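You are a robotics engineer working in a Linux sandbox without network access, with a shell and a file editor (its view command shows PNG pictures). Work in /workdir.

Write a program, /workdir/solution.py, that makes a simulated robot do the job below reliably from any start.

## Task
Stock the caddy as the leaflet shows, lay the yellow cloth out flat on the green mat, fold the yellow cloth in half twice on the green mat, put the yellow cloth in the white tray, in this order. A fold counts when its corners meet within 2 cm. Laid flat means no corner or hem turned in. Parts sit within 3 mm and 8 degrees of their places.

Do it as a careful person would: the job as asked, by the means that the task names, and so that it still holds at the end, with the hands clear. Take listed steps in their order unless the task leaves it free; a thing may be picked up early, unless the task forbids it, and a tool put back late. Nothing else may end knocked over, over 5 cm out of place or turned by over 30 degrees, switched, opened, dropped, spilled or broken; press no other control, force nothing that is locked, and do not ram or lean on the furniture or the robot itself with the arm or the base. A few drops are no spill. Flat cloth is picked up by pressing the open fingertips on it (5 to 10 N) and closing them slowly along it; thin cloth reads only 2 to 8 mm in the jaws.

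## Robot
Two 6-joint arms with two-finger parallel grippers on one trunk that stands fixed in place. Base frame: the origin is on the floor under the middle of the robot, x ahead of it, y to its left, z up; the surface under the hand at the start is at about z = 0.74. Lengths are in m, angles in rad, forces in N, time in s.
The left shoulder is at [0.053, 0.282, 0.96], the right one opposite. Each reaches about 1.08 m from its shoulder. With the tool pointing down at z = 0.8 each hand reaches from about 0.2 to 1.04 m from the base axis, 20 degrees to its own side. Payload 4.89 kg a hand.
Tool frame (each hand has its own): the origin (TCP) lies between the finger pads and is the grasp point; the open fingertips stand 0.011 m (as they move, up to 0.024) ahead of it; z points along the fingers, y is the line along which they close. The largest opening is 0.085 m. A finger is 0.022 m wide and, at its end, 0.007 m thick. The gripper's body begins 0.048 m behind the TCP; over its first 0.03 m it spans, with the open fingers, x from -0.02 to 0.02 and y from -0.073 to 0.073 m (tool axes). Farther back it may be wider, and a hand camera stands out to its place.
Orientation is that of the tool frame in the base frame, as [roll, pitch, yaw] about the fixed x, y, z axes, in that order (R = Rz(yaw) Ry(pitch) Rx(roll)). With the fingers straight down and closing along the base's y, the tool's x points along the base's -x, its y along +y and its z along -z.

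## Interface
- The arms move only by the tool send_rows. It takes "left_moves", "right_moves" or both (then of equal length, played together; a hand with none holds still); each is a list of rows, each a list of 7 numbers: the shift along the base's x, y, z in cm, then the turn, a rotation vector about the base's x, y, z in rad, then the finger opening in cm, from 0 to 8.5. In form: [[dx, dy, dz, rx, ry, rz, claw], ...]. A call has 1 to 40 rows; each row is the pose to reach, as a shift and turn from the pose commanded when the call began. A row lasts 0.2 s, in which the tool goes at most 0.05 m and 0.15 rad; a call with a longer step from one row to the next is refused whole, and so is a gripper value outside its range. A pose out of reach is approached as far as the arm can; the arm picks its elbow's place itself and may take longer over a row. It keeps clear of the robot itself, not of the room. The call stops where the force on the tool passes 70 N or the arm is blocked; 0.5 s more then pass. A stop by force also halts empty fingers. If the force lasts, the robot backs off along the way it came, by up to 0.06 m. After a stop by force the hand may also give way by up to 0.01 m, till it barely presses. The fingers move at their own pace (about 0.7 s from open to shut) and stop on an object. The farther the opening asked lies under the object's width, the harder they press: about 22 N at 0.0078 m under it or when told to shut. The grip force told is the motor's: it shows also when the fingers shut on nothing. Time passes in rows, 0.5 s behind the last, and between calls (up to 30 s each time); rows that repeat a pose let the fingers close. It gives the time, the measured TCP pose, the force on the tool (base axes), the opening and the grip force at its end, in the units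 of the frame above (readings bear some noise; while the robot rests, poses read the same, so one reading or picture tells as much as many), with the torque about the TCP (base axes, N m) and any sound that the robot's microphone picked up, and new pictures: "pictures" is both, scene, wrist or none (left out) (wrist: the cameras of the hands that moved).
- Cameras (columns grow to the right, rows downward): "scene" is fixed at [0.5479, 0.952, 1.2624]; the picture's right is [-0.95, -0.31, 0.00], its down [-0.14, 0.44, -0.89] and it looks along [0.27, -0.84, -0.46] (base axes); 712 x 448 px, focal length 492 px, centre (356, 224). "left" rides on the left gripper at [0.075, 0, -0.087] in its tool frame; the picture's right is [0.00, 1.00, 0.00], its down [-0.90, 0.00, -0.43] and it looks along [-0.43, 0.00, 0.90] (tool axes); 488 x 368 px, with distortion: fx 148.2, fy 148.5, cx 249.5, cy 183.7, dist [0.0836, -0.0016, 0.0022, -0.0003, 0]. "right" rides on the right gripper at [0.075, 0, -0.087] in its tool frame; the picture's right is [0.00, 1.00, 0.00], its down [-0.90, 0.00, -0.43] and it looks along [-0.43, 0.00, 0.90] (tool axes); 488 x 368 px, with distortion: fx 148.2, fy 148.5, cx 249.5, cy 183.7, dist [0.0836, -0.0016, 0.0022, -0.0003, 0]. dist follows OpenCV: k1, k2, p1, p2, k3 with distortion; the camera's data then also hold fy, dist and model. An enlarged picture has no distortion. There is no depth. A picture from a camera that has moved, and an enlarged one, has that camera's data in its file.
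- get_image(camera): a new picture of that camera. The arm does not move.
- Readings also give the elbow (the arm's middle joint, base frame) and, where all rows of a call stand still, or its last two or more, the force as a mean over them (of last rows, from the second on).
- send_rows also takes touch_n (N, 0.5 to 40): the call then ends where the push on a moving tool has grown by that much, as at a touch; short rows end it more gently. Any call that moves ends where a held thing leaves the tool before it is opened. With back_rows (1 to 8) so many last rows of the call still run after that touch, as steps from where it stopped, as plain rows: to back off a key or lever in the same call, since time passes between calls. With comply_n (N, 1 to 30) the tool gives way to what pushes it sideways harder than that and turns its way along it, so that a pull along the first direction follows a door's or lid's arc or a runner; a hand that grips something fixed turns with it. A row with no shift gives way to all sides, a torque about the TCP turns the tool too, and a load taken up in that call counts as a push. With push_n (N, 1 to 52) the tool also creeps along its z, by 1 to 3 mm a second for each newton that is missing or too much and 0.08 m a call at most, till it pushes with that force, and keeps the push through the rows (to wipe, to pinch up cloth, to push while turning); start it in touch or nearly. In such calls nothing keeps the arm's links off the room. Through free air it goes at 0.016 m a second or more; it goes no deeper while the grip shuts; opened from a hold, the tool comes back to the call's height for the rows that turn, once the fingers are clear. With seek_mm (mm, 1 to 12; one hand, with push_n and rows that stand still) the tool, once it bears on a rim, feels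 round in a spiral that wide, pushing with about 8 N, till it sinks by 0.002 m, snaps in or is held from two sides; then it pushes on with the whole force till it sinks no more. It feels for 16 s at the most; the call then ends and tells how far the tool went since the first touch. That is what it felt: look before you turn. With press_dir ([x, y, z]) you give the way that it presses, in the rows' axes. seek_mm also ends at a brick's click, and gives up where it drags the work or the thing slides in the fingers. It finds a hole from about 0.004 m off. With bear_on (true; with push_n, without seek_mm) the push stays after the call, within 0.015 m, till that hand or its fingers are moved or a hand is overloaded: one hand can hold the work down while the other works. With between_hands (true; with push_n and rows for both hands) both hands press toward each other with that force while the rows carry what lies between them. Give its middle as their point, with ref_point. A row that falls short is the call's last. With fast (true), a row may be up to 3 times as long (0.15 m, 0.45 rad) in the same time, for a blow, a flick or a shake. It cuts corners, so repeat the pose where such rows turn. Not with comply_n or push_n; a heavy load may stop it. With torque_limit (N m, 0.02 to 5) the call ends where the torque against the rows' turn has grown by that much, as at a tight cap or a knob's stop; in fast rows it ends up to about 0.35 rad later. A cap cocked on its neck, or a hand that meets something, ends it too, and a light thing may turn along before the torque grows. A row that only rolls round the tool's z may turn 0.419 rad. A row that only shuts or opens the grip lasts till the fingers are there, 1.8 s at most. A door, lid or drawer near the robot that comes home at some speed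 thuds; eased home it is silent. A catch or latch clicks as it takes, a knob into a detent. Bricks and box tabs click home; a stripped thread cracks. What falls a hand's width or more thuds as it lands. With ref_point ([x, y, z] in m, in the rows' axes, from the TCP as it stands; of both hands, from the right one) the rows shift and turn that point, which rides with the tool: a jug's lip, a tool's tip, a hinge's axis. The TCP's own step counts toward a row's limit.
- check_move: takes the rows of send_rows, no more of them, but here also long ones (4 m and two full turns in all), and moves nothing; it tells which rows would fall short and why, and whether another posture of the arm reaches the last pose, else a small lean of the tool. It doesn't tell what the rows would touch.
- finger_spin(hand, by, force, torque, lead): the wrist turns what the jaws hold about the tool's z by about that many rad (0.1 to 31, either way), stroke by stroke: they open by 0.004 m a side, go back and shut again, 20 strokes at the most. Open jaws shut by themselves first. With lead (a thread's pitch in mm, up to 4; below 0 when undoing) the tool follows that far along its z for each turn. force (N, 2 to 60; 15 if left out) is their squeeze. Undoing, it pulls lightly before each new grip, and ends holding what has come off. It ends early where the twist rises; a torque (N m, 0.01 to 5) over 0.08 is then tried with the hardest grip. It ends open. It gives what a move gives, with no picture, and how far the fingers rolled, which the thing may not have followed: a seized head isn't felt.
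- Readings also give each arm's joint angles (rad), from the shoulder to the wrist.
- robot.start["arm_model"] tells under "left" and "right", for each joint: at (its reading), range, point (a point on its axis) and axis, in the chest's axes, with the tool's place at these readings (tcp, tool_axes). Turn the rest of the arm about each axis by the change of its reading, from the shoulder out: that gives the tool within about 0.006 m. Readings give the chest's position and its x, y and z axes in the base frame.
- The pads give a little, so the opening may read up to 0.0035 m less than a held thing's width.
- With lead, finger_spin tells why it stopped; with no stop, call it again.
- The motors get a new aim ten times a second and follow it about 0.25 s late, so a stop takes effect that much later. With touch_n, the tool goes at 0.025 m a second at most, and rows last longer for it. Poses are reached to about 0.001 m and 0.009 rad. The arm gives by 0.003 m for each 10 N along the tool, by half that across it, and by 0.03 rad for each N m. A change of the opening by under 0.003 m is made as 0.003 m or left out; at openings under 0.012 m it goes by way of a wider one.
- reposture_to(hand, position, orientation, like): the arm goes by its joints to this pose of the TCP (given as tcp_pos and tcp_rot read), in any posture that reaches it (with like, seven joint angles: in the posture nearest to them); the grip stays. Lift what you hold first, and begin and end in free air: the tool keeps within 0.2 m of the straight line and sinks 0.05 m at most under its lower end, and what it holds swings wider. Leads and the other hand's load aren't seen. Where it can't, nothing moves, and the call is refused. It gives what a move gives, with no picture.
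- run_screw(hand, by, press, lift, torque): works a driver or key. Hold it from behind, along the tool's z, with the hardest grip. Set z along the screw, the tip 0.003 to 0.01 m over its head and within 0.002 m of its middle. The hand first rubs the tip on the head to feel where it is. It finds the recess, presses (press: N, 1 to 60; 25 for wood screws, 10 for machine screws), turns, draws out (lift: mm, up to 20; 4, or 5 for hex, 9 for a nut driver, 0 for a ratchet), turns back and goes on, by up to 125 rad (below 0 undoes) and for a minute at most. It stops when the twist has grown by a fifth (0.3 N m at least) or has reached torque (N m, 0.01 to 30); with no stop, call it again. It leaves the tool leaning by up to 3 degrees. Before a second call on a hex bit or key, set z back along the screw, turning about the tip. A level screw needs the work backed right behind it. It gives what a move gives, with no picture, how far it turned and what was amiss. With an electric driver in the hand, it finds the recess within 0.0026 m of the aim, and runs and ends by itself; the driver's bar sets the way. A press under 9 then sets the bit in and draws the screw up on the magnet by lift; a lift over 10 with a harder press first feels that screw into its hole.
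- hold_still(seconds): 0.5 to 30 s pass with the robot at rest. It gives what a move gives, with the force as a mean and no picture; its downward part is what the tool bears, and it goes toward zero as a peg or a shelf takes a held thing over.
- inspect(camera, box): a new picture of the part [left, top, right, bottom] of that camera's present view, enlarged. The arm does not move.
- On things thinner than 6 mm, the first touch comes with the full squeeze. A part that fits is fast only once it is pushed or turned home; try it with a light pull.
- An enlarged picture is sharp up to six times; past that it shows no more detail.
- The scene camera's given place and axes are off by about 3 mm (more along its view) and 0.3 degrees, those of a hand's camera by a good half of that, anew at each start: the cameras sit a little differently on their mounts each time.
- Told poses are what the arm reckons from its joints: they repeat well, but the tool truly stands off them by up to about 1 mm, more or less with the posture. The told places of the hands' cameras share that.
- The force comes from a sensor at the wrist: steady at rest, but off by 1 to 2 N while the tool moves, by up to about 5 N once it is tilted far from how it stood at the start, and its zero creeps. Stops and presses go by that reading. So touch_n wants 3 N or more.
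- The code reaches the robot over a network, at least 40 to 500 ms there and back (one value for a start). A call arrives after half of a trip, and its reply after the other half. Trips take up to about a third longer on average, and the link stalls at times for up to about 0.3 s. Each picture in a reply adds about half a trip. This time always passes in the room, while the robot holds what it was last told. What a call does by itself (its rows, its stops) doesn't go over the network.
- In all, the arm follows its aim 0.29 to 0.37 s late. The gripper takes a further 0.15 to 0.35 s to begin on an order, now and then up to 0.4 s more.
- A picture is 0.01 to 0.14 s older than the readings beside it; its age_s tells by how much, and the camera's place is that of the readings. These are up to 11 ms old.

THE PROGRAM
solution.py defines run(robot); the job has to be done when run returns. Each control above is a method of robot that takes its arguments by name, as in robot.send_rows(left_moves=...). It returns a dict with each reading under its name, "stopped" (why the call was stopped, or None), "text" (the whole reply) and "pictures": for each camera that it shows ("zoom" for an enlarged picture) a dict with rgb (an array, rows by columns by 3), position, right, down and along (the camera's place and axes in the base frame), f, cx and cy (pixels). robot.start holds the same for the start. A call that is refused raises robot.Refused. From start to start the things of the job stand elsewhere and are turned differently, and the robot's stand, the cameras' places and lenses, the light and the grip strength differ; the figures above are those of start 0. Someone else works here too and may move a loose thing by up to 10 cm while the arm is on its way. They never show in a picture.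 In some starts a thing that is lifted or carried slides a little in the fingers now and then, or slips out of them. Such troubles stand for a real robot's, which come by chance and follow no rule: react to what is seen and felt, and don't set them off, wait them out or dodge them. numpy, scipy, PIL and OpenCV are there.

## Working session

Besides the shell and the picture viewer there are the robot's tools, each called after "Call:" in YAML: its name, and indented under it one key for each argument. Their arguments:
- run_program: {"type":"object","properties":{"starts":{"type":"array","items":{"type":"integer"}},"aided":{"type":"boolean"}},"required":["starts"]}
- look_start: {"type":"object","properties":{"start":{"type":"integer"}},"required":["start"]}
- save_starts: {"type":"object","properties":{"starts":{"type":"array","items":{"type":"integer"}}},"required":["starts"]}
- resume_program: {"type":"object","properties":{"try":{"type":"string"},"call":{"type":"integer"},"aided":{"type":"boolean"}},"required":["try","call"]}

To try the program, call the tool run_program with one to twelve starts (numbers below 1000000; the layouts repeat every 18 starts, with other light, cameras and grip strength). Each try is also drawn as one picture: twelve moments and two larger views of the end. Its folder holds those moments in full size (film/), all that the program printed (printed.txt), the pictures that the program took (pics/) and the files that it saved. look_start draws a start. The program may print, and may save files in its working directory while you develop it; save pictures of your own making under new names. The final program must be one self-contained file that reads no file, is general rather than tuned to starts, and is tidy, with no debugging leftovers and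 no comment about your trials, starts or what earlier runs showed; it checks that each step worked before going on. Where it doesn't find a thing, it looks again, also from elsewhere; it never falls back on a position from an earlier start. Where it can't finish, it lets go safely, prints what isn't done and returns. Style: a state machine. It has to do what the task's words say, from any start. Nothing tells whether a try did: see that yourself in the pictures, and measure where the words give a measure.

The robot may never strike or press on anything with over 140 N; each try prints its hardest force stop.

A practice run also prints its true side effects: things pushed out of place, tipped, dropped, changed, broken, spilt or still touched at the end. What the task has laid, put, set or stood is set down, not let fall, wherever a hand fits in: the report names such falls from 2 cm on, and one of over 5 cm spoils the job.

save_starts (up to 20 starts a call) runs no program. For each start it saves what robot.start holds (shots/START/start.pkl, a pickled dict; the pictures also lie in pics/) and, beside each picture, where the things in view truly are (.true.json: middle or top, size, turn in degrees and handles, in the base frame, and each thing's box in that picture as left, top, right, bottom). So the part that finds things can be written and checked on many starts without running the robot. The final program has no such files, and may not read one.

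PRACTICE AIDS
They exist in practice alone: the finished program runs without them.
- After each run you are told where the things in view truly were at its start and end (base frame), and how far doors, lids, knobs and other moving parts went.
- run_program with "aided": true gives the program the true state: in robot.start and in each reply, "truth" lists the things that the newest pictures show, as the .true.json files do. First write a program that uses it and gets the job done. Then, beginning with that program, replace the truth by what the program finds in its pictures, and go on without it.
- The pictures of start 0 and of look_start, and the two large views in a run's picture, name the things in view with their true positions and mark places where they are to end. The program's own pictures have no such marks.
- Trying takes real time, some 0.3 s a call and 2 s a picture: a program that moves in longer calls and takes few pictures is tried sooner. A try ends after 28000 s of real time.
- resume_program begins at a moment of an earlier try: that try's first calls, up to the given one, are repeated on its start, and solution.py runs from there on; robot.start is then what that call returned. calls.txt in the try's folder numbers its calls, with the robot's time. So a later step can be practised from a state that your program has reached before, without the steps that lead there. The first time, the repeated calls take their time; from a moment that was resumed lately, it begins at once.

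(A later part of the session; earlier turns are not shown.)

```bash
cd /workdir && cat src/base.py src/hands.py src/main.py
```

```text
import copy
import itertools
import math
import pickle, time  #dbg

import cv2
import numpy as np
from scipy import ndimage, optimize
from scipy.spatial.transform import Rotation

HANDS = ("left", "right")
SIDES = {"left": 1, "right": -1}
TABLE_Z = 0.74
OPEN = 0.085
TIP = 0.0235            # the fingertips stand this far ahead of the TCP when nearly shut
CAMERA_IN_TOOL = np.array([0.075, 0.0, -0.087])
UP = np.array([0.0, 0.0, 1.0])
DOWN = [0, 0, -1]
QUARTER = math.pi / 2


_log = open("log.txt", "w")  #dbg
def log(*a):  #dbg
    with np.printoptions(precision=4, suppress=True, linewidth=200):  #dbg
        print(*[round(float(x), 4) if isinstance(x, (float, np.floating)) else x for x in a], file=_log, flush=True)  #dbg
class Failure(Exception):
    """A step could not be done."""


# ---------------------------------------------------------------- geometry

def vec(*values):
    return np.array(values, float)


def at(xy, z):
    return vec(xy[0], xy[1], z)


def length(v):
    return float(np.linalg.norm(v))


def unit(v):
    return np.asarray(v, float) / max(length(v), 1e-9)


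def heading(angle):
    return vec(math.cos(angle), math.sin(angle))


def bearing(v):
    return math.atan2(v[1], v[0])


def across(v):
    return vec(-v[1], v[0])


def wrap(angle, period=2 * math.pi):
    return (angle + period / 2) % period - period / 2


def turn(rotvec):
    return Rotation.from_rotvec(np.asarray(rotvec, float)).as_matrix()


def turn_between(a, b):
    return Rotation.from_matrix(b @ a.T).as_rotvec()


def box_points(low, high, *levels):
    return np.array([(x, y, z) for x in (low[0], high[0]) for y in (low[1], high[1]) for z in levels])


def plan_grid(low, high, z, cell):
    xs, ys = (np.arange(a, b, cell) for a, b in zip(low, high))
    return np.stack([*np.meshgrid(xs, ys, indexing="ij"), np.full((len(xs), len(ys)), z)], -1)


def tool(yaw=0.0, pitch=0.0):
    """Fingers down, closing across the heading `yaw` and leaning toward it by `pitch`."""
    return turn([0, 0, yaw]) @ turn([0, -pitch, 0]) @ np.diag([-1.0, 1.0, -1.0])


def leaned(rot, toward, angle):
    """The orientation `rot` with its fingers swung toward a level direction."""
    return turn(angle * unit(vec(toward[1], -toward[0], 0))) @ rot


def resting_place(hand):
    return vec(0.55, SIDES[hand] * 0.4, 1.0)


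def fingertip(opening):
    """How far the fingertips stand ahead of the TCP at an opening."""
    return 0.024 - 0.057 + math.sqrt(0.057 ** 2 - (opening / 2 - 0.007) ** 2)


def finger_hull(opening):
    """Points on one finger and its links, in the tool frame."""
    half, tip = opening / 2, fingertip(opening)
    side = [(half, tip, 0.011), (half + 0.007, tip, 0.011), (half + 0.013, tip - 0.008, 0.011),
            (half + 0.014, tip - 0.02, 0.011), (half + 0.016, tip - 0.036, 0.014), (half + 0.03, tip - 0.044, 0.012),
            (half + 0.031, tip - 0.054, 0.012), (0.067, -0.068, 0.012), (half + 0.004, tip - 0.042, 0.02)]
    return np.array([(s * x, y, z) for y, z, x in side for s in (-1, 0, 1)])


def hand_hull(opening):
    """Points on the fingers, the palm, the box beside it and the camera, in the tool frame."""
    finger = finger_hull(opening)
    finger = np.vstack([finger, (finger[3:-3] + finger[6:]) / 2])
    faces = (((-0.02, -0.035), (0.02, 0.035), -0.048), ((-0.035, -0.015), (0.035, 0.015), -0.062),
             ((-0.014, -0.069), (0.014, 0.069), -0.066), ((-0.058, -0.017), (-0.04, 0.017), -0.078),
             ((0.062, -0.014), (0.09, 0.014), -0.078), ((0.08, -0.014), (0.099, 0.014), -0.1))
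    body = [(x, y, z) for low, high, z in faces
            for x, y in itertools.product(*(np.linspace(a, b, 2 + int((b - a) / 0.016)) for a, b in zip(low, high)))]
    return np.vstack([finger, finger * (1, -1, 1), body])


# ---------------------------------------------------------------- pictures

class View:
    """A picture with its camera's geometry."""

    def __init__(self, picture):
        self.rgb = picture.get("rgb")
        self.position = vec(*picture["position"])
        self.axes = np.array([picture["right"], picture["down"], picture["along"]], float)
        self.focal = vec(picture["f"], picture.get("fy", picture["f"]))
        self.centre = vec(picture["cx"], picture["cy"])
        self.dist = picture.get("dist")

    def pixels(self, points):
        local = (np.asarray(points, float) - self.position) @ self.axes.T
        xy = local[..., :2] / np.maximum(local[..., 2:], 1e-3)
        if self.dist is not None:
            k1, k2, p1, p2 = self.dist[:4]
            xy = np.clip(xy, -3, 3)
            x, y = xy[..., 0], xy[..., 1]
            r2 = x * x + y * y
            gain = 1 + k1 * r2 + k2 * r2 * r2
            xy = np.stack([x * gain + 2 * p1 * x * y + p2 * (r2 + 2 * x * x),
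                           y * gain + p1 * (r2 + 2 * y * y) + 2 * p2 * x * y], -1)
        return xy * self.focal + self.centre - 0.5

    def rays(self, pixels):
        xy = (np.asarray(pixels, float) + 0.5 - self.centre) / self.focal
        if self.dist is not None:
            xy = cv2.undistortPoints(xy.reshape(-1, 1, 2), np.eye(3), vec(*self.dist)).reshape(xy.shape)
        return np.concatenate([xy, np.ones_like(xy[..., :1])], -1) @ self.axes

    def on_level(self, pixels, z):
        rays = self.rays(pixels)
        return self.position + rays * ((z - self.position[2]) / np.minimum(rays[..., 2:], -1e-3))

    def sample(self, points, layer=None):
        """The picture, or a layer drawn from it, at a grid of points; zero where they lie outside it."""
        uv = self.pixels(points).astype(np.float32)
        return cv2.remap(self.rgb if layer is None else layer, uv[..., 0], uv[..., 1], cv2.INTER_LINEAR)

    def shifted(self, error):
        """This view from a camera that is off by a shift and a turn, both in its own axes."""
        view = copy.copy(self)
        view.position, view.axes = self.position + error[:3] @ self.axes, turn(error[3:]).T @ self.axes
        return view


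class Chart:
    """A picture redrawn as a plan of one level: rows run along x, columns along y."""

    def __init__(self, view, low, high, z, cell=0.001):
        self.low, self.cell = vec(*low), cell
        self.points = plan_grid(low, high, z, cell)
        self.rgb = view.sample(self.points)

    def outline(self, mask):
        """The outer edge of the largest patch of `mask`, as points of the base frame."""
        contours, _ = cv2.findContours(mask.astype(np.uint8), cv2.RETR_EXTERNAL, cv2.CHAIN_APPROX_NONE)
        if not contours:
            return None
        return self.low + max(contours, key=cv2.contourArea)[:, 0, ::-1] * self.cell


# ---------------------------------------------------------------- the robot

class Rig:
    """The robot, moved by absolute poses."""

    UPPER_ARM, FOREARM, WRIST_SIDE, WRIST_LINK, WRIST_TO_TCP = 0.425, 0.392, 0.134, 0.1, 0.242

    def __init__(self, robot):
        self.robot = robot
        self.last = robot.start
        self.grip = {h: min(OPEN, self.width(h)) for h in HANDS}
        chest = vec(*robot.start["chest position"])
        self.shoulder = {h: chest + robot.start["arm_model"][h]["point"][0] for h in HANDS}
        self.ranges = {h: np.delete(robot.start["arm_model"][h]["range"], 2, 0) for h in HANDS}
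        self.lens = {h: View(robot.start["pictures"][h]) for h in HANDS}
        self.mount = {h: self.lens[h].axes @ self.rot(h) for h in HANDS}
        self.error = {h: np.zeros(6) for h in HANDS}
        self.palette = {h: Palette(self.lens[h], SIDES[h]) for h in HANDS}
        self.scene = View(robot.start["pictures"]["scene"])  #dbg
        self.calls, self.truth = 0, robot.start.get("truth")  #dbg

    def pos(self, hand):
        return vec(*self.last[hand + "_tcp_pos"])

    def rot(self, hand):
        return Rotation.from_euler("xyz", self.last[hand + "_tcp_rot"]).as_matrix()

    def width(self, hand):
        return self.last[hand + "_grip_width"]

    def force(self, hand):
        return vec(*self.last[hand + "_contact_force"])

    def wrist(self, hand, pos, rot):
        """For a pose: the forearm's end as seen from the shoulder, the arm's swing and the link that follows."""
        side = -SIDES[hand]
        centre = pos - self.WRIST_TO_TCP * rot[:, 2] - self.shoulder[hand]
        swing = bearing(centre) - math.asin(side * self.WRIST_SIDE / max(length(centre[:2]), 0.15))
        normal = at(across(heading(swing)), 0)
        link = unit(np.cross(rot[:, 2], normal))
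        return centre - self.WRIST_LINK * link - side * self.WRIST_SIDE * normal, swing, link

    def joints(self, hand, pos, rot):
        """The six joint angles for a pose, in the posture that the arm starts in; None out of reach."""
        wrist, swing, link = self.wrist(hand, pos, rot)
        side, ahead, normal = -SIDES[hand], at(heading(swing), 0), at(across(heading(swing)), 0)
        a, b, span = self.UPPER_ARM, self.FOREARM, length(wrist)
        if not 0.1 < span < a + b - 0.008:
            return None
        elbow = math.acos((span ** 2 - a * a - b * b) / (2 * a * b))
        lift = math.atan2(wrist @ ahead, wrist[2]) - math.atan2(b * math.sin(elbow), a + b * math.cos(elbow))
        return vec(swing, lift, elbow, lift + elbow + math.atan2(link[2], link @ ahead),
                   math.acos(side * rot[:, 2] @ normal), math.atan2(rot[:, 1] @ link, -rot[:, 0] @ link))

    def reaches(self, hand, pos, rot):
        angles = self.joints(hand, pos, rot)
        low, high = self.ranges[hand].T
        return angles is not None and bool(np.all((angles > low + 0.05) & (angles < high - 0.05)))

    def within_reach(self, hand, pos, rot):
        """The orientation nearest to `rot`, leaning outward, in which the hand reaches `pos`."""
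        outward = (pos - self.shoulder[hand])[:2]
        for angle in np.arange(0, 1.0, 0.02):
            if self.reaches(hand, pos, leaned(rot, outward, angle)):
                return leaned(rot, outward, angle)
        return rot

    def move(self, step=0.045, swing=0.13, grip_step=1.0, hold=0, **options):
        """Takes left= and right= lists of (position, orientation, opening); None keeps a value."""
        ways = {h: options.pop(h) for h in HANDS if h in options}
        now = {h: (self.pos(h), self.rot(h), self.grip[h]) for h in ways}
        base = dict(now)
        path = {h: [] for h in ways}
        for goals in zip(*ways.values()):
            goal = {h: tuple(a if b is None else b for a, b in zip(now[h], g)) for h, g in zip(ways, goals)}
            spin = {h: turn_between(now[h][1], goal[h][1]) for h in ways}
            count = max(1, *(math.ceil(max(length(goal[h][0] - now[h][0]) / step, length(spin[h]) / swing,
                                           abs(goal[h][2] - now[h][2]) / grip_step) - 1e-6) for h in ways))
            for h in ways:
                (p, r, g), (p1, _, g1) = now[h], goal[h]
                path[h] += [(p + t * (p1 - p), turn(t * spin[h]) @ r, g + t * (g1 - g))
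                            for t in np.arange(1, count + 1) / count]
            now = goal
        for h in ways:
            path[h] += path[h][-1:] * hold
        for first in range(0, len(path[next(iter(ways))]), 40):
            rows = {}
            for h in ways:
                part = path[h][first:first + 40]
                rows[h + "_moves"] = [[*map(float, 100 * (p - base[h][0])), *map(float, turn_between(base[h][1], r)),
                                       float(np.clip(100 * g, 0, 100 * OPEN))] for p, r, g in part]
                base[h], self.grip[h] = part[-1], part[-1][2]
            self.last = self.robot.send_rows(**rows, **options)
            self.note(ways)  #dbg
            if self.last["stopped"]:
                break
        return self.last["stopped"]

    def note(self, hands):  #dbg
        self.calls += 1; L = self.last  #dbg
        extra = [l[:150] for l in L["text"].split("\n") if not l.startswith(("left_", "right_", "chest", "time", "left joints", "right joints"))]  #dbg
        log(f"  #{self.calls} t={L['time']}", *[f"{h[0]}:{L[h+'_tcp_pos']} F{L[h+'_contact_force']} w{L[h+'_grip_width']} g{L[h+'_finger_force']}" for h in hands], *extra)  #dbg
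    def camera(self, hand, pos=None, rot=None):
        """The hand's camera, without a picture, at the present or a given pose."""
        pos, rot = (self.pos(hand), self.rot(hand)) if pos is None else (pos, rot)
        lens, axes = self.lens[hand], self.mount[hand] @ rot.T
        return View(dict(position=pos + rot @ CAMERA_IN_TOOL, right=axes[0], down=axes[1], along=axes[2],
                         f=lens.focal[0], fy=lens.focal[1], cx=lens.centre[0], cy=lens.centre[1], dist=lens.dist))

    def zoom(self, camera, points, tag=""):
        """An enlarged picture that holds the given points, with its pixels sorted by colour."""
        view = self.scene if camera == "scene" else self.camera(camera)
        size = vec(*(self.scene if camera == "scene" else self.lens[camera]).rgb.shape[1::-1])
        uv = np.clip(view.pixels(points).reshape(-1, 2), 0, size)
        middle = (uv.min(0) + uv.max(0)) / 2
        half = size / 2 * np.clip((np.ptp(uv, axis=0) / size).max(), 1 / 6, 1)
        middle = np.clip(middle, half, size - half)
        reply = self.robot.inspect(camera=camera, box=[int(round(v)) for v in (*(middle - half), *(middle + half))])
        self.calls += 1; self.truth = reply.get("truth")  #dbg
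        pickle.dump(dict(pic=reply["pictures"]["zoom"], truth=self.truth, camera=camera, error=self.error.get(camera), last={k: v for k, v in self.last.items() if k not in ("pictures", "truth")}), open(f"z{self.calls:03d}_{tag}.pkl", "wb"))  #dbg
        log(f"  #{self.calls} zoom {camera} {tag}")  #dbg
        if camera == "scene": return None  #dbg
        view = View(reply["pictures"]["zoom"]).shifted(self.error[camera])
        view.clear = np.ones(view.rgb.shape[:2], np.float32)
        for side in (1, -1):
            finger = finger_hull(self.width(camera)) * (1.15, side, 1)
            outline = view.pixels(self.pos(camera) + finger[finger[:, 2] > -0.06] @ self.rot(camera).T)
            cv2.fillConvexPoly(view.clear, cv2.convexHull(np.int32(outline)), 0)
        view.clear = cv2.erode(view.clear, np.ones((7, 7)))
        view.shares = {name: share * view.clear for name, share in self.palette[camera].shares(view.rgb).items()}
        return view
def true_thing(rig, name):  #dbg
    return next((t for t in rig.truth or [] if t["name"] == name), None)  #dbg


# ---------------------------------------------------------------- handling cloth

class Hands:
    """The moves by which the hands handle cloth. Places are those of the fingertips."""

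    LAYER = 0.0008          # jaws that read more than this hold cloth
    DOUBLED = 0.0025        # and more than this, two layers of it
    YAW_LIMIT = 2.1

    def __init__(self, rig):
        self.rig = rig
        self.yaw = {hand: 0.0 for hand in HANDS}
        self.inward = {hand: 0.0 for hand in HANDS}     # how far the fingers of a pair swing toward each other
        self.span = 0.0
        self.wall = -math.inf       # the least y that a forearm may go to

    def tip(self, hand):
        return self.rig.pos(hand) + TIP * self.rig.rot(hand)[:, 2]

    def holds(self, hand):
        return self.rig.grip[hand] == 0 and self.rig.width(hand) > self.LAYER

    def least_lean(self, hand, tip, rot):
        """How far the hand has to lean outward from `rot` to reach `tip`, and the orientation it then has."""
        for angle in np.arange(0, 1.0, 0.02):
            tilted = leaned(rot, (tip - self.rig.shoulder[hand])[:2], angle)
            if self.rig.reaches(hand, tip - TIP * tilted[:, 2], tilted):
                return angle, tilted
        return math.inf, rot

    def pose(self, hand, tip, rot, opening=None):
        rot, rig = self.least_lean(hand, tip, rot)[1], self.rig
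        for _ in range(25):
            if rig.shoulder[hand][1] + rig.wrist(hand, tip - TIP * rot[:, 2], rot)[0][1] < self.wall:
                rot = leaned(rot, (0, -1), 0.02)
        return tip - TIP * rot[:, 2], rot, opening

    def move(self, **orders):
        """Rig.move, which fails where a hand is stopped, falls short or loses its cloth."""
        holders = [hand for hand in HANDS if self.holds(hand)]
        stop = self.rig.move(**orders)
        if stop:
            raise Failure(stop)
        for hand in HANDS:
            if hand in holders and self.rig.grip[hand] == 0 and not self.holds(hand):
                raise Failure(f"the cloth slipped from the {hand} hand")
            goal = orders[hand][-1][0] if hand in orders else None
            if goal is not None and length(goal - self.rig.pos(hand)) > 0.012:
                raise Failure(f"the {hand} hand fell short")

    def go(self, **orders):
        """Takes left= and right= lists of (place, orientation[, opening])."""
        for hand in HANDS:
            if hand in orders:
                orders[hand] = [self.pose(hand, *mark) for mark in orders[hand]]
        self.move(**orders)

    def swivel(self, hand, place, yaw, opening=None):
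        """Marks that take an upright hand to a place and a yaw, turning by way of the front."""
        start, before = self.tip(hand), self.yaw[hand]
        self.yaw[hand] = yaw = float(np.clip(yaw, -self.YAW_LIMIT, self.YAW_LIMIT))
        return [((start + place) / 2, tool((before + yaw) / 2), opening), (place, tool(yaw))]

    def park(self, hand):
        self.yaw[hand] = 0.0
        return resting_place(hand), tool(), OPEN

    def look(self, hand, place, pitch, low, high, tag=""):
        self.yaw[hand] = 0.0
        self.go(**{hand: [(place, tool(0, pitch), OPEN)]}, hold=1)
        view = self.rig.zoom(hand, box_points(low, high, MAT_Z), tag)
        truth(self.rig)  #dbg
        return view

    def outline(self, hand, place, pitch, low, high, tag=""):
        chart = Chart(self.look(hand, place, pitch, low, high, tag), low, high, MAT_Z + 0.001)
        return Outline(chart, self.rig.palette[hand])

    def pinch(self, **spots):
        """Presses open fingertips on the cloth at each (place, yaw) and closes them, which raises a ridge."""
        opening, ways = 0.048, {}
        for hand, (point, yaw) in spots.items():
            ways[hand] = [(at(point, MAT_Z + height), tool(yaw), opening) for height in (0.08, 0.03, 0.009)]
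            self.yaw[hand] = yaw
        self.go(**ways)
        for widths in ([opening] * 5, [0.6 * opening] * 2, [0.3 * opening] * 2, [0, 0]):
            for _ in range(3):
                if not self.rig.move(**{hand: [(None, None, width) for width in widths] for hand in spots},
                                     grip_step=0.009, push_n=8, press_dir=DOWN):
                    break
                widths = widths[-1:] * 2
        self.go(**{hand: [(self.tip(hand) + 0.025 * UP, self.rig.rot(hand))] for hand in spots}, step=0.013)
        log('PINCH', {h: self.rig.width(h) for h in spots})  #dbg
        if any(self.rig.width(hand) < 0.0018 for hand in spots):
            raise Failure("the pinch raised no ridge")

    def unfurl(self, hand, corner, outward):
        """Sweeps the fingertips just over the cloth toward a curled corner, and pats that down."""
        rot = tool(wrap(bearing(outward), math.pi))

        def mark(run, height):
            return self.pose(hand, at(corner + run * outward, MAT_Z + height), rot, 0.0)

        self.move(**{hand: [mark(-0.055, 0.12), mark(-0.055, 0.012)]})
        self.rig.move(**{hand: [mark(-0.05, 0.0035), mark(-0.012, 0.0035), mark(-0.008, -0.002)]}, step=0.006, touch_n=5)
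        self.move(**{hand: [mark(-0.008, 0.12)]})

    def take_overhang(self, edge, splay=0.0, comb=0.0, **spots):
        """Grips the cloth by its faces where it overhangs the bench's edge, at each (y, yaw).

        The jaws draw back by `comb` as they close, which straightens a curled tip.
        """
        def orientation(hand, lean):
            return turn(-SIDES[hand] * splay * UP) @ leaned(tool(self.yaw[hand]), (1, 0), lean)

        def pose(hand, lean, gap, z, opening):
            rot = orientation(hand, lean)
            lower_tip = vec(edge - 0.005 - gap - 0.011 * splay, spots[hand][0], z)
            return lower_tip + rot[:, 1] * np.sign(rot[2, 1]) * opening / 2 - rot[:, 2] * fingertip(opening), rot, opening

        def lower_finger(*marks, **options):
            self.move(**{hand: [pose(hand, lean, *mark) for mark in marks] for hand in spots}, **options)

        self.yaw.update({hand: yaw for hand, (_, yaw) in spots.items()})
        lean = next((lean for lean in (1.45, 1.35, 1.25) if len(spots) == 1 and all(
            self.rig.reaches(hand, *pose(hand, lean, 0.05, 0.69, 0.065)[:2]) for hand in spots)), 1.1)
        self.go(**{hand: [(vec(edge - 0.06, y + SIDES[hand] * 0.2 * splay, 0.82), orientation(hand, 0.7), 0.065)]
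                   for hand, (y, _) in spots.items()})
        lower_finger((0.05, 0.75, 0.065), (0.045, 0.693, 0.065), (0, 0.693, 0.065))
        for h in spots: self.close(h, 'under')  #dbg
        lower_finger((0, 0.717, 0.06), (0.45 * comb, 0.732, 0.055), step=0.01, hold=1)
        lower_finger((0.7 * comb, 0.738, 0.03), (0.9 * comb, TABLE_Z, 0.012), hold=1)
        lower_finger((comb, 0.741, 0.0), hold=2)
        for h in spots: self.close(h, 'grip')  #dbg
        lower_finger((0, 0.77, 0.0))
        log('EDGE', {h: self.rig.width(h) for h in spots}, lean, comb)  #dbg
        if not all(self.holds(hand) for hand in spots):
            raise Failure("missed the overhanging cloth")

    def join(self, *inward):
        """Takes the hands as a pair; gives their middle, and how far their line is turned from the y axis."""
        left, right = (self.tip(hand)[:2] for hand in HANDS)
        self.span, self.inward = length(left - right), dict(zip(HANDS, inward))
        return (left + right) / 2, wrap(bearing(left - right) - QUARTER)

    def pair(self, *marks, turned=0.0, **options):
        """Carries the pair through marks of (middle, height over the mat, lean)."""
        spin = turn(turned * UP)
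        self.go(**{hand: [(at(middle, MAT_Z + height) + spin @ vec(0, side * self.span / 2, 0),
                           spin @ leaned(leaned(tool(self.yaw[hand]), (0, -side), self.inward[hand]), (1, 0), lean))
                          for middle, height, lean in marks] for hand, side in SIDES.items()}, **options)

    def stretch(self, mark, limit):
        """Parts the pair until the cloth between them pulls; tells whether it did within `limit`."""
        def tension():
            self.pair(mark, hold=2)
            return (self.rig.force("right") - self.rig.force("left")) @ unit(self.tip("left") - self.tip("right")) / 2

        slack = tension()
        while self.span < limit:
            self.span += 0.007
            if tension() - slack > 1.5:
                return True
        return False

    def release(self, *hands, opening=0.02):
        """Opens the fingers and draws them back and up."""
        self.move(**{hand: [(None, None, opening)] for hand in hands}, hold=1)
        back = {hand: self.tip(hand) - self.rig.rot(hand)[:, 2] * (0.04, 0.04, 0.018) for hand in hands}
        self.go(**{hand: [(back[hand] + lift * UP, self.rig.rot(hand)) for lift in (0, 0.08)] for hand in hands})

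    def close(self, hand, tag):  #dbg
        t = self.tip(hand)  #dbg
        self.rig.zoom(hand, box_points(t[:2] - 0.04, t[:2] + 0.04, t[2] - 0.03, t[2] + 0.03), tag); truth(self.rig)  #dbg
    def side(self, tag, hands=HANDS):  #dbg
        t = np.mean([self.tip(h) for h in hands], 0)  #dbg
        self.rig.zoom('scene', box_points(t[:2] - 0.2, t[:2] + 0.2, 0.7, t[2] + 0.03), tag); truth(self.rig)  #dbg
def truth(rig, tag=None):  #dbg
    c = true_thing(rig, 'yellow cloth')  #dbg
    if c:  #dbg
        p = np.array(c['own_corners']); d = sorted(round(1000 * length(p[i] - p[j])) for i in range(4) for j in range(i))  #dbg
        log('RES ' + tag if tag else '   cloth', d, c['own_corners'], c['lies_open'], c['top_z'])  #dbg


# ---------------------------------------------------------------- the job

PATIENCE = 12           # failed steps after which a job is given up
PATIENCE = 1  #dbg


def carry_out(job, refusal):
    """Runs a job's states to their end. A failed state leads to its recovery; tells whether it got there."""
    state, failures, in_a_row = job.begin, 0, 0
    while state:
        log("STATE", state.__name__, job.rig.last["time"])  #dbg
        if in_a_row > 3 or (failures > PATIENCE and not in_a_row):
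            return False
        try:
            state, in_a_row = state(), 0
        except (Failure, refusal, ValueError) as why:
            print(f"{state.__name__}: {why}")
            log("FAIL", state.__name__, why); Hands(job.rig).side("fail")  #dbg
            if isinstance(why, ValueError): import traceback; log(traceback.format_exc())  #dbg
            state, failures, in_a_row = job.recover, failures + 1, in_a_row + 1
    return True


def run(robot):
    rig = Rig(robot)
    jobs = Stocking(rig), ClothWork(rig)
    for job in jobs:
        if not carry_out(job, robot.Refused):
            print("Not done:", ", ".join(step for job in jobs for step in job.missing()))
            return
    print("All done.")
```

```bash
cd /workdir && cat src/stock.py
```

```text
class Stocking:
    """The states in which the left hand stocks the caddy. Each one returns the next."""

    TRAVEL_Z = 0.93         # the TCP's height for passing over everything
    CARRY_Z = 0.882         # the same for the foot of a carried thing
    LOOKOUTS = ((0.72, 0.12), (0.7, 0.52), (0.86, 0.33), (0.86, 0.62), (0.88, 0.05), (0.74, -0.15))
    WRIST = ((0.13, 0.042), (0.16, 0.042), (0.19, 0.045), (0.22, 0.055), (0.26, 0.06))     # balls behind the TCP
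    HANDY = 1.9             # a thing that lies with its head this way can be stood up in one turn

    def __init__(self, rig):
        self.rig = rig
        self.items = cleaning_set()
        self.caddy = Caddy(self.items, rig.palette["left"])
        self.yaw = self.pitch = 0.0
        self.item = self.plan = self.held = None
        self.calibrated = self.surveyed = False
        self.turns = 0

    def missing(self):
        return [f"stocking the {item.name}" for item in self.items if not item.stocked]

    def go(self, pos, yaw=None, pitch=None, opening=None, **options):
        """Moves the TCP in a line, turning by way of the front, where the wrist is free."""
        rig, start = self.rig, self.rig.pos("left")
        yaw, pitch = self.yaw if yaw is None else yaw, self.pitch if pitch is None else pitch
        count = max(1, math.ceil(abs(yaw - self.yaw) / 0.8))
        way = []
        for t in np.arange(1, count + 1) / count:
            place = start + t * (pos - start)
            rot = tool(self.yaw + t * (yaw - self.yaw), self.pitch + t * (pitch - self.pitch))
            way.append((place, rig.within_reach("left", place, rot), opening))
        self.yaw, self.pitch = yaw, pitch
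        stop = rig.move(left=way, **options)
        if stop and "touch_n" not in options:
            raise Failure(stop)
        return stop

    def rise(self, above=0.0):
        pos = self.rig.pos("left")
        if pos[2] < self.TRAVEL_Z + above - 0.01:
            rot = self.rig.within_reach("left", at(pos, self.TRAVEL_Z + above), self.rig.rot("left"))
            if self.rig.move(left=[(at(pos, self.TRAVEL_Z + above), rot, None)]):
                raise Failure("the hand can't rise")

    def free_spot(self):
        return self.caddy.middle + (-0.18, -0.36)

    def room(self, tcps, rots, opening, beside):
        """For each pose of the hand, its least distance from all but the thing `beside`; -1 out of reach."""
        hull = hand_hull(opening)
        padding = np.r_[np.zeros(len(hull)), [radius for _, radius in self.WRIST]]
        hull = np.vstack([hull, [(0, 0, -behind) for behind, _ in self.WRIST]])
        points = tcps[:, None] + np.einsum("nij,kj->nki", rots, hull)
        posts = np.array([post for item in self.items if item is not beside for post in item.posts()])
        posts = posts[np.argsort(np.linalg.norm(posts[:, :2] - tcps[0, :2], axis=1))[:70]]
        outside = np.linalg.norm(points[:, :, None, :2] - posts[:, :2], axis=-1) - posts[:, 2]
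        above = points[:, :, None, 2] - posts[:, 3]
        gaps = np.where(above > 0, np.hypot(np.maximum(outside, 0), above), outside).min(2) - padding
        floor = points[..., 2] - padding - np.where(self.caddy.covers(points, 0.004), CADDY_Z, TABLE_Z)
        fits = [self.rig.reaches("left", p, r) and self.rig.reaches("left", p + 0.06 * UP, r) for p, r in zip(tcps, rots)]
        return np.where(fits, np.minimum(np.minimum(gaps, 3 * floor).min(1), 0.012), -1)

    def grip_point(self, item, foot, rot):
        """Where the TCP is when the hand, turned as `rot`, holds the item standing at `foot`."""
        dip = 0.011 * abs(rot[2, 0])
        reach = fingertip(item.width) - 0.008
        return foot + (item.grip + dip + 0.008 * -rot[2, 2]) * UP - reach * rot[:, 2]

    def plan_grip(self, item):
        """The yaw for taking, the pitch and the yaw for putting that leave the hand the most room."""
        ends = [(item.foot, item.yaw, 0.014), (self.caddy.seat(item), self.caddy.yaw + QUARTER, item.play)]
        plans = []
        for pitch in (0.52, -0.52) if item.tall else (0, 0.15, -0.15, 0.3, -0.3, 0.45, -0.45):
            choices = []
            for foot, along, play in ends:
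                yaws = np.arange(-2.7, 2.71, 0.15) if item.round else wrap(along + vec(0, math.pi))
                rots = np.array([tool(yaw, pitch) for yaw in yaws])
                tcps = np.array([self.grip_point(item, foot, rot) for rot in rots])
                choices.append((yaws, self.room(tcps, rots, item.width + play, item)))
            (take, take_gaps), (put, put_gaps) = choices
            gaps = np.minimum.outer(take_gaps, put_gaps)
            worth = (gaps + 0.2 * np.add.outer(take_gaps, put_gaps) - 0.005 * abs(pitch)
                     - 0.0005 * (abs(np.subtract.outer(take, put)) + abs(take)[:, None]))
            i, j = np.unravel_index(worth.argmax(), worth.shape)
            plans.append((worth[i, j], gaps[i, j], take[i], pitch, put[j]))
        _, gap, *plan = max(plans)
        log('PLAN', item.name, gap, np.array(plan))  #dbg
        self.gap = gap  #dbg
        if gap < -0.004:
            raise Failure(f"no room to handle the {item.name}")
        return plan

    def fallen_point(self, item, level, rot):
        """Where the TCP is when the hand, turned as `rot`, holds the item at a level as it lies."""
        tip = item.foot + level * item.frame[:, 2] + 0.008 * rot[:, 2]
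        ground = max(item.points()[:, 2].min(), TABLE_Z + 0.001)
        tip[2] = max(tip[2], ground + 0.003 + 0.011 * abs(rot[2, 0]))
        return tip - fingertip(item.widths(level, 0.011).max()) * rot[:, 2]

    def fallen_grips(self, item):
        """The grips on a fallen thing that leave the hand room, as (room, level, opening, yaw, pitch)."""
        free = item.round and item.frame[2, 2] < -0.9
        yaws = np.arange(-2.7, 2.71, 0.45) if free else wrap(bearing(item.closing()) + vec(QUARTER, -QUARTER))
        angles = list(itertools.product(yaws, np.linspace(-0.9, 0.9, 19)))
        rots = np.array([tool(*pair) for pair in angles])
        for level in item.holds():
            opening = min(item.widths(level, 0.025).max() + 0.012, OPEN)
            tcps = np.array([self.fallen_point(item, level, rot) for rot in rots])
            for room, tcp, rot, pair in zip(self.room(tcps, rots, opening, item), tcps, rots, angles):
                x, _, z = ((item.points() - tcp) @ rot).T
                at_palm = np.any(z < np.where(abs(x) < 0.03, -0.044, -0.07))
                at_leaflet = (tcp - 0.25 * rot[:, 2])[0] > max(self.caddy.middle[0], tcp[0]) + 0.03
                if room > 0 and not at_palm and not at_leaflet:
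                    yield room, level, opening, *pair

    def plan_turn(self, item):
        """A grip on a fallen thing, with the yaw and pitch that set it down upright or else a step nearer to that."""
        axis, spot = item.frame[:, 2], self.free_spot()
        goals = ((0, 0), (QUARTER, self.HANDY), (-QUARTER, self.HANDY - math.pi), (QUARTER, 0), (math.pi, 0))
        plans = []
        for room, level, opening, yaw, pitch in self.fallen_grips(item):
            held = (item.points() - self.fallen_point(item, level, tool(yaw, pitch))) @ tool(yaw, pitch)
            for rank, (tilt, end_yaw) in enumerate(goals):
                end_pitch = wrap(pitch + math.atan2(axis[:2] @ heading(yaw), axis[2]) - tilt)
                if -0.5 < end_pitch < 0.78:
                    rot = tool(end_yaw, end_pitch)
                    tcp = at(spot, TABLE_Z + 0.002 - (held @ rot[2]).min())
                    if self.room(tcp[None], rot[None], opening, item)[0] > 0.003:
                        worth = room - 0.005 * max(abs(pitch), abs(end_pitch)) - 0.1 * abs(level - item.waist)
                        plans.append((room > 0.004, -rank, worth, (level, opening, yaw, pitch, end_yaw, end_pitch)))
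                        break
        log('TURN', item.name, len(plans), *([max(plans)[1], max(plans)[2], np.array(max(plans)[3])] if plans else []))  #dbg
        return max(plans)[-1] if plans else None

    def calibrate(self):
        """Finds how the hand's camera sits on its mount, from the caddy's rings seen at three yaws."""
        rig, caddy = self.rig, self.caddy
        sights = []
        for yaw in (0.0, 1.4, -1.4):
            self.go(at(caddy.middle - (0.05, 0), self.TRAVEL_Z), yaw, 0.0, OPEN, hold=1)
            view = rig.zoom("left", caddy.corners(0.005), "calib")
            sights += [(view, item, view.pixels(point)) for item, point in caddy.rings(view).items()]
        if len(sights) < 12:
            raise Failure("the caddy's rings don't show")

        def misfit(x):
            caddy.middle, caddy.yaw = x[6:8], x[8]
            misses = [(view.shifted(x[:6]).on_level(pixel, CADDY_Z) - caddy.pocket(item))[:2] / 0.0003
                      for view, item, pixel in sights]
            return np.concatenate([*misses, x[:3] / 0.002, x[3:6] / 0.004])

        best = optimize.least_squares(misfit, vec(*np.zeros(6), *caddy.middle, caddy.yaw), x_scale=0.001, loss="soft_l1")
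        log('CALIB', len(sights), best.x * 1000, np.abs(misfit(best.x)).max())  #dbg
        rig.error["left"], caddy.middle, caddy.yaw = best.x[:6], best.x[6:8], best.x[8]
        self.calibrated = True

    def begin(self):
        self.rig.move(right=[(resting_place("right"), tool(), OPEN)])
        return self.survey

    def look_from(self, x, y):
        self.go(vec(x, y, 1.02), 0.0, 0.0, OPEN, hold=1)
        return self.rig.zoom("left", box_points((x - 0.2, y - 0.27), (x + 0.25, y + 0.27), TABLE_Z), "survey")

    def survey(self):
        """Looks over the bench for the caddy and all that isn't in it yet, from more places where one doesn't show."""
        self.rise()
        views = [self.look_from(*place) for place in self.LOOKOUTS[:3]]
        found = [item for item in self.items if item.stocked]
        if not self.calibrated or 2 * len(self.caddy.rings(views[2])) < len(self.items) - len(found):
            self.caddy.search(views[2])
            for item in found:
                self.caddy.enter(item)
        for item in sorted(self.items, key=lambda item: item.colour == "black"):
            if item.stocked:
                item.doubtful |= item.share(views[2]) < 0.3
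            else:
                before = item.foot
                item.doubtful |= not item.upright
                if item.search(views, found, before if item.doubtful else None) < 0.55:
                    views += [self.look_from(*place) for place in self.LOOKOUTS[len(views):]]
                    item.search(views, found, before)
                item.doubtful |= item.share(*views) < 0.45 or (before is not None and length(item.foot - before) > 0.008)
                log('FOUND', item.name, item.share(*views), off(self.rig, item), item.doubtful)  #dbg
                found.append(item)
        if not self.calibrated:
            self.calibrate()
        self.surveyed = True
        return self.examine

    def examine(self):
        """Looks from three sides at each thing that may have fallen over."""
        rig, caddy = self.rig, self.caddy
        for item in (item for item in self.items if item.doubtful):
            views, guess = [], item.middle[:2]
            self.rise()
            for offset in ((-0.06, 0), (0.13, 0.15), (0.13, -0.15)):
                place = np.minimum(guess + offset, (caddy.middle[0] + 0.06, 1))
                self.go(at(place, self.TRAVEL_Z), 0.0, 0.0, OPEN, hold=1)
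                views.append(rig.zoom("left", box_points(guess - 0.09, guess + 0.09, CADDY_Z), "examine"))
            item.fit_fallen(views)
            log('EXAM', item.name, item.share(*views), item.middle, math.degrees(math.acos(item.frame[2, 2])), math.degrees(bearing(item.frame[:, 2])), true_thing(rig, item.name))  #dbg
            item.stocked = item.upright and length(item.foot - caddy.seat(item)) < 0.006
            if item.share(*views) < 0.5:
                item.decoys.append(guess)
                raise Failure(f"the {item.name} doesn't show")
            if item.upright:
                levels = (POCKET_Z, CADDY_Z) if caddy.covers(item.foot, 0) else (TABLE_Z,)
                item.foot = at(item.middle, min(levels, key=lambda z: abs(z - item.foot[2])))
                item.frame = turn(item.yaw * UP)
            item.doubtful = False
        return self.locate

    def locate(self):
        """Measures the next thing from above, after a look at its neighbours."""
        rig = self.rig
        item = self.item = next((item for item in self.items if not item.stocked), None)
        if item is None:
            return self.inspect
        yaw = self.plan_grip(item)[0] if item.upright else 0.0
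        self.rise()
        aside = 0.1 * (item.round and item.upright) * across(heading(yaw))  # shows its side; the jaws centre it that way
        self.go(at(item.middle[:2] + 0.07 * heading(yaw) + aside, self.TRAVEL_Z), yaw, 0.0, OPEN, hold=1)
        if not self.surveyed:
            view = rig.zoom("left", box_points(item.foot - 0.2, item.foot + 0.2, TABLE_Z), "around")
            for other in self.items:
                if not other.stocked and 0.08 < length((other.foot - view.position)[:2]) < 0.25:
                    log('  near', other.name, other.share(view))  #dbg
                    if other.share(view) < 0.3:
                        return self.survey
        self.surveyed = False
        reach = 0.05 if item.upright else 0.08
        view = rig.zoom("left", box_points(item.middle - reach, item.middle + reach, item.middle[2]), "top")
        moved = item.fit(view)
        log('TOP', item.name, item.share(view), moved, off(rig, item))  #dbg
        if item.share(view) < 0.45 or moved > 0.02:
            raise Failure(f"the {item.name} isn't where it was")
        return self.take if item.upright else self.turn_up

    def grasp(self, tcp, width):
        """Goes down beside the thing and closes on it."""
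        rig, item = self.rig, self.item
        if self.go(tcp, touch_n=6, hold=1):
            raise Failure(f"something is in the way at the {item.name}")
        rig.move(left=[(None, None, width - 0.012)], hold=2)
        log('GRIP', rig.width("left"))  #dbg
        if abs(rig.width("left") - width) > 0.008:
            raise Failure(f"missed the {item.name}")
        self.held = (item.points() - rig.pos("left")) @ rig.rot("left")

    def take(self):
        rig, item = self.rig, self.item
        yaw, pitch, _ = self.plan = self.plan_grip(item)
        grip = self.grip_point(item, item.foot, tool(yaw, pitch))
        top = item.foot[2] + item.height
        self.go(at(grip, max(0.905, top + 0.04)), yaw, pitch, item.width + 0.014)
        self.go(at(grip, top + 0.04), hold=1)
        view = rig.zoom("left", box_points(item.foot - 0.035, item.foot + 0.035, item.foot[2], top), "pre")
        moved = item.fit(view)
        log('PRE', item.share(view), moved * 1000)  #dbg
        if item.share(view) < 0.45 or moved > 0.005:
            raise Failure(f"the {item.name} has moved")
        self.grasp(grip, item.width)
        return self.put

    def put(self):
        rig, item, caddy = self.rig, self.item, self.caddy
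        _, pitch, yaw = self.plan

        def holding(z):
            return self.grip_point(item, at(caddy.pocket(item), z), tool(yaw, pitch))

        def foot_z():
            return rig.pos("left")[2] - holding(0)[2]

        self.go(at(rig.pos("left"), holding(self.CARRY_Z)[2]), step=0.03)
        DROP(self, holding(self.CARRY_Z), yaw)  #dbg
        self.go(holding(self.CARRY_Z), yaw, step=0.035, hold=1)
        rings = caddy.rings(rig.zoom("left", caddy.corners(0), "rings"))
        before = caddy.pocket(item)  #dbg
        if not rings:
            raise Failure("the caddy isn't where it was")
        caddy.settle(rings)
        log('RINGS', len(rings), (caddy.pocket(item) - before) * 1000, caddy.yaw)  #dbg
        if not item.round:
            yaw += wrap(caddy.yaw + QUARTER - yaw, math.pi)
        self.go(holding(CADDY_Z + 0.06), yaw)
        self.go(holding(CADDY_Z + 0.012), step=0.025, hold=1)
        self.go(holding(POCKET_Z - 0.003), step=0.003, touch_n=5)
        log('DOWN', foot_z(), rig.force('left'))  #dbg
        if foot_z() > POCKET_Z + 0.008:
            rig.move(left=[(None, None, None)], hold=4, push_n=9, seek_mm=5, press_dir=[0, 0, -1])
            log('SEEK', foot_z(), (rig.pos('left') - holding(foot_z())) * 1000)  #dbg
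        if foot_z() > POCKET_Z + 0.012:
            raise Failure(f"the {item.name} doesn't go into its pocket")
        if not self.holds():
            raise Failure(f"the {item.name} slipped from the hand")
        self.let_go(item.play)
        caddy.enter(item)
        view = rig.zoom("left", box_points(item.foot - 0.04, item.foot + 0.04, CADDY_Z, POCKET_Z + item.height), "seated")
        log('SEATED', item.share(view))  #dbg
        if item.share(view) < 0.3:
            item.stocked = False
            raise Failure(f"the {item.name} doesn't show in its pocket")
        self.turns = 0
        return self.locate

    def turn_up(self):
        """Takes a fallen thing and sets it down at the free spot, upright or nearer to that."""
        item = self.item
        self.turns += 1
        if self.turns > 12:
            raise Failure(f"the {item.name} won't stand")
        plan = self.plan_turn(item)
        if plan is None or (self.turns % 3 == 0 and length(item.middle[:2] - self.free_spot()) > 0.08):
            return self.nudge
        level, opening, yaw, pitch, *end = plan
        grip = self.fallen_point(item, level, tool(yaw, pitch))
        self.go(at(grip, self.TRAVEL_Z), yaw, pitch, opening)
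        self.go(grip + 0.05 * UP, step=0.02, hold=1)
        self.grasp(grip, item.widths(level, 0.011).max())
        self.set_down(*end)
        item.doubtful = True
        return self.examine

    def nudge(self):
        """Draws a fallen thing a little way into the open, with the fingertips on top of it."""
        item, strokes = self.item, []
        closing, width = item.closing(), item.widths(item.waist, 0.011).max()
        rot = tool(wrap(bearing(closing) + QUARTER, math.pi))
        for way in (closing, -closing, across(closing), -across(closing)):
            runs = np.outer((0.015, 0.025, 0.04), at(way, 0))
            gain = self.room(self.fallen_point(item, item.waist, rot) + runs, np.array([rot] * 3), width, item).sum()
            top = at(item.middle[:2] - 0.008 * way, item.points()[:, 2].max() + TIP + 0.003)
            for yaw in wrap(bearing(way) + vec(0, math.pi)):
                room = self.room(top + runs - runs[0], np.array([tool(yaw)] * 3), 0.0, item).min()
                strokes.append((gain + 5 * room, top, way, yaw))
        _, top, way, yaw = max(strokes, key=lambda stroke: stroke[0])
        log('NUDGE', np.array([s[0] for s in strokes]), way, top)  #dbg
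        self.go(at(top, self.TRAVEL_Z), yaw, 0.0, 0.0)
        self.go(top + 0.05 * UP)
        self.go(top, touch_n=6, hold=1)
        self.rig.move(left=[(None, None, None)] * 5 + [(self.rig.pos("left") + at(0.036 * way, 0), None, None)],
                      step=0.006, push_n=4, press_dir=[0, 0, -1])
        item.doubtful = True
        return self.examine

    def holds(self):
        return self.held is not None and self.rig.width("left") > self.rig.grip["left"] + 0.003

    def set_down(self, yaw, pitch):
        """Carries what the hand holds to the free spot and lowers it until it touches."""
        spot = self.free_spot()
        lowest = (self.held @ tool(yaw, pitch).T)[:, 2].min()
        self.rise(0.02)
        self.go(at(spot, self.TRAVEL_Z + 0.02), step=0.035, pitch=0.0)
        self.go(at(spot, TABLE_Z + 0.11), yaw, pitch)
        self.go(at(spot, TABLE_Z + 0.02 - lowest), step=0.025, hold=1)
        self.go(at(spot, TABLE_Z - 0.015 - lowest), step=0.003, touch_n=5)
        log('SETDOWN', self.rig.pos('left')[2] + lowest, self.rig.force('left'))  #dbg
        self.item.foot, self.item.frame = at(spot, TABLE_Z), np.eye(3)
        self.let_go(0.016)

    def let_go(self, play):
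        self.rig.move(left=[(None, None, min(self.rig.width("left") + play, OPEN))], hold=1)
        self.held = None
        self.rise()

    def inspect(self):
        """Checks that each thing sits in its pocket."""
        self.go(at(self.caddy.middle - (0.05, 0), 1.0), 0.0, 0.0, OPEN, hold=1)
        view = self.rig.zoom("left", self.caddy.corners(0.04), "stocked")
        for item in self.items:
            item.doubtful = item.share(view) < 0.45
            log('CHECK', item.name, item.share(view), off(self.rig, item), true_thing(self.rig, item.name))  #dbg
        self.item = None
        if any(item.doubtful for item in self.items):
            self.examine()
        return self.survey if self.missing() else None

    def recover(self):
        """Sets down what the hand still holds, and lets a fallen thing come to rest."""
        if self.holds():
            self.set_down(0.0, self.pitch)
        elif self.rig.pos("left")[2] < self.TRAVEL_Z - 0.01:
            self.let_go(0.004)
        self.held = None
        self.rig.robot.hold_still(seconds=3)
        if self.item and self.calibrated:
            self.item.doubtful = True
        return self.survey
def DROP(*a): pass  #dbg
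def off(rig, item):  #dbg
    t = true_thing(rig, item.name)  #dbg
    return None if t is None else (np.round((item.foot[:2] + item.frame[:2, 2] * item.height / 2 - t['centre'][:2]) * 1000, 1), None if item.round else round(wrap(math.degrees(item.yaw) - t['yaw'], 180), 1))  #dbg
```

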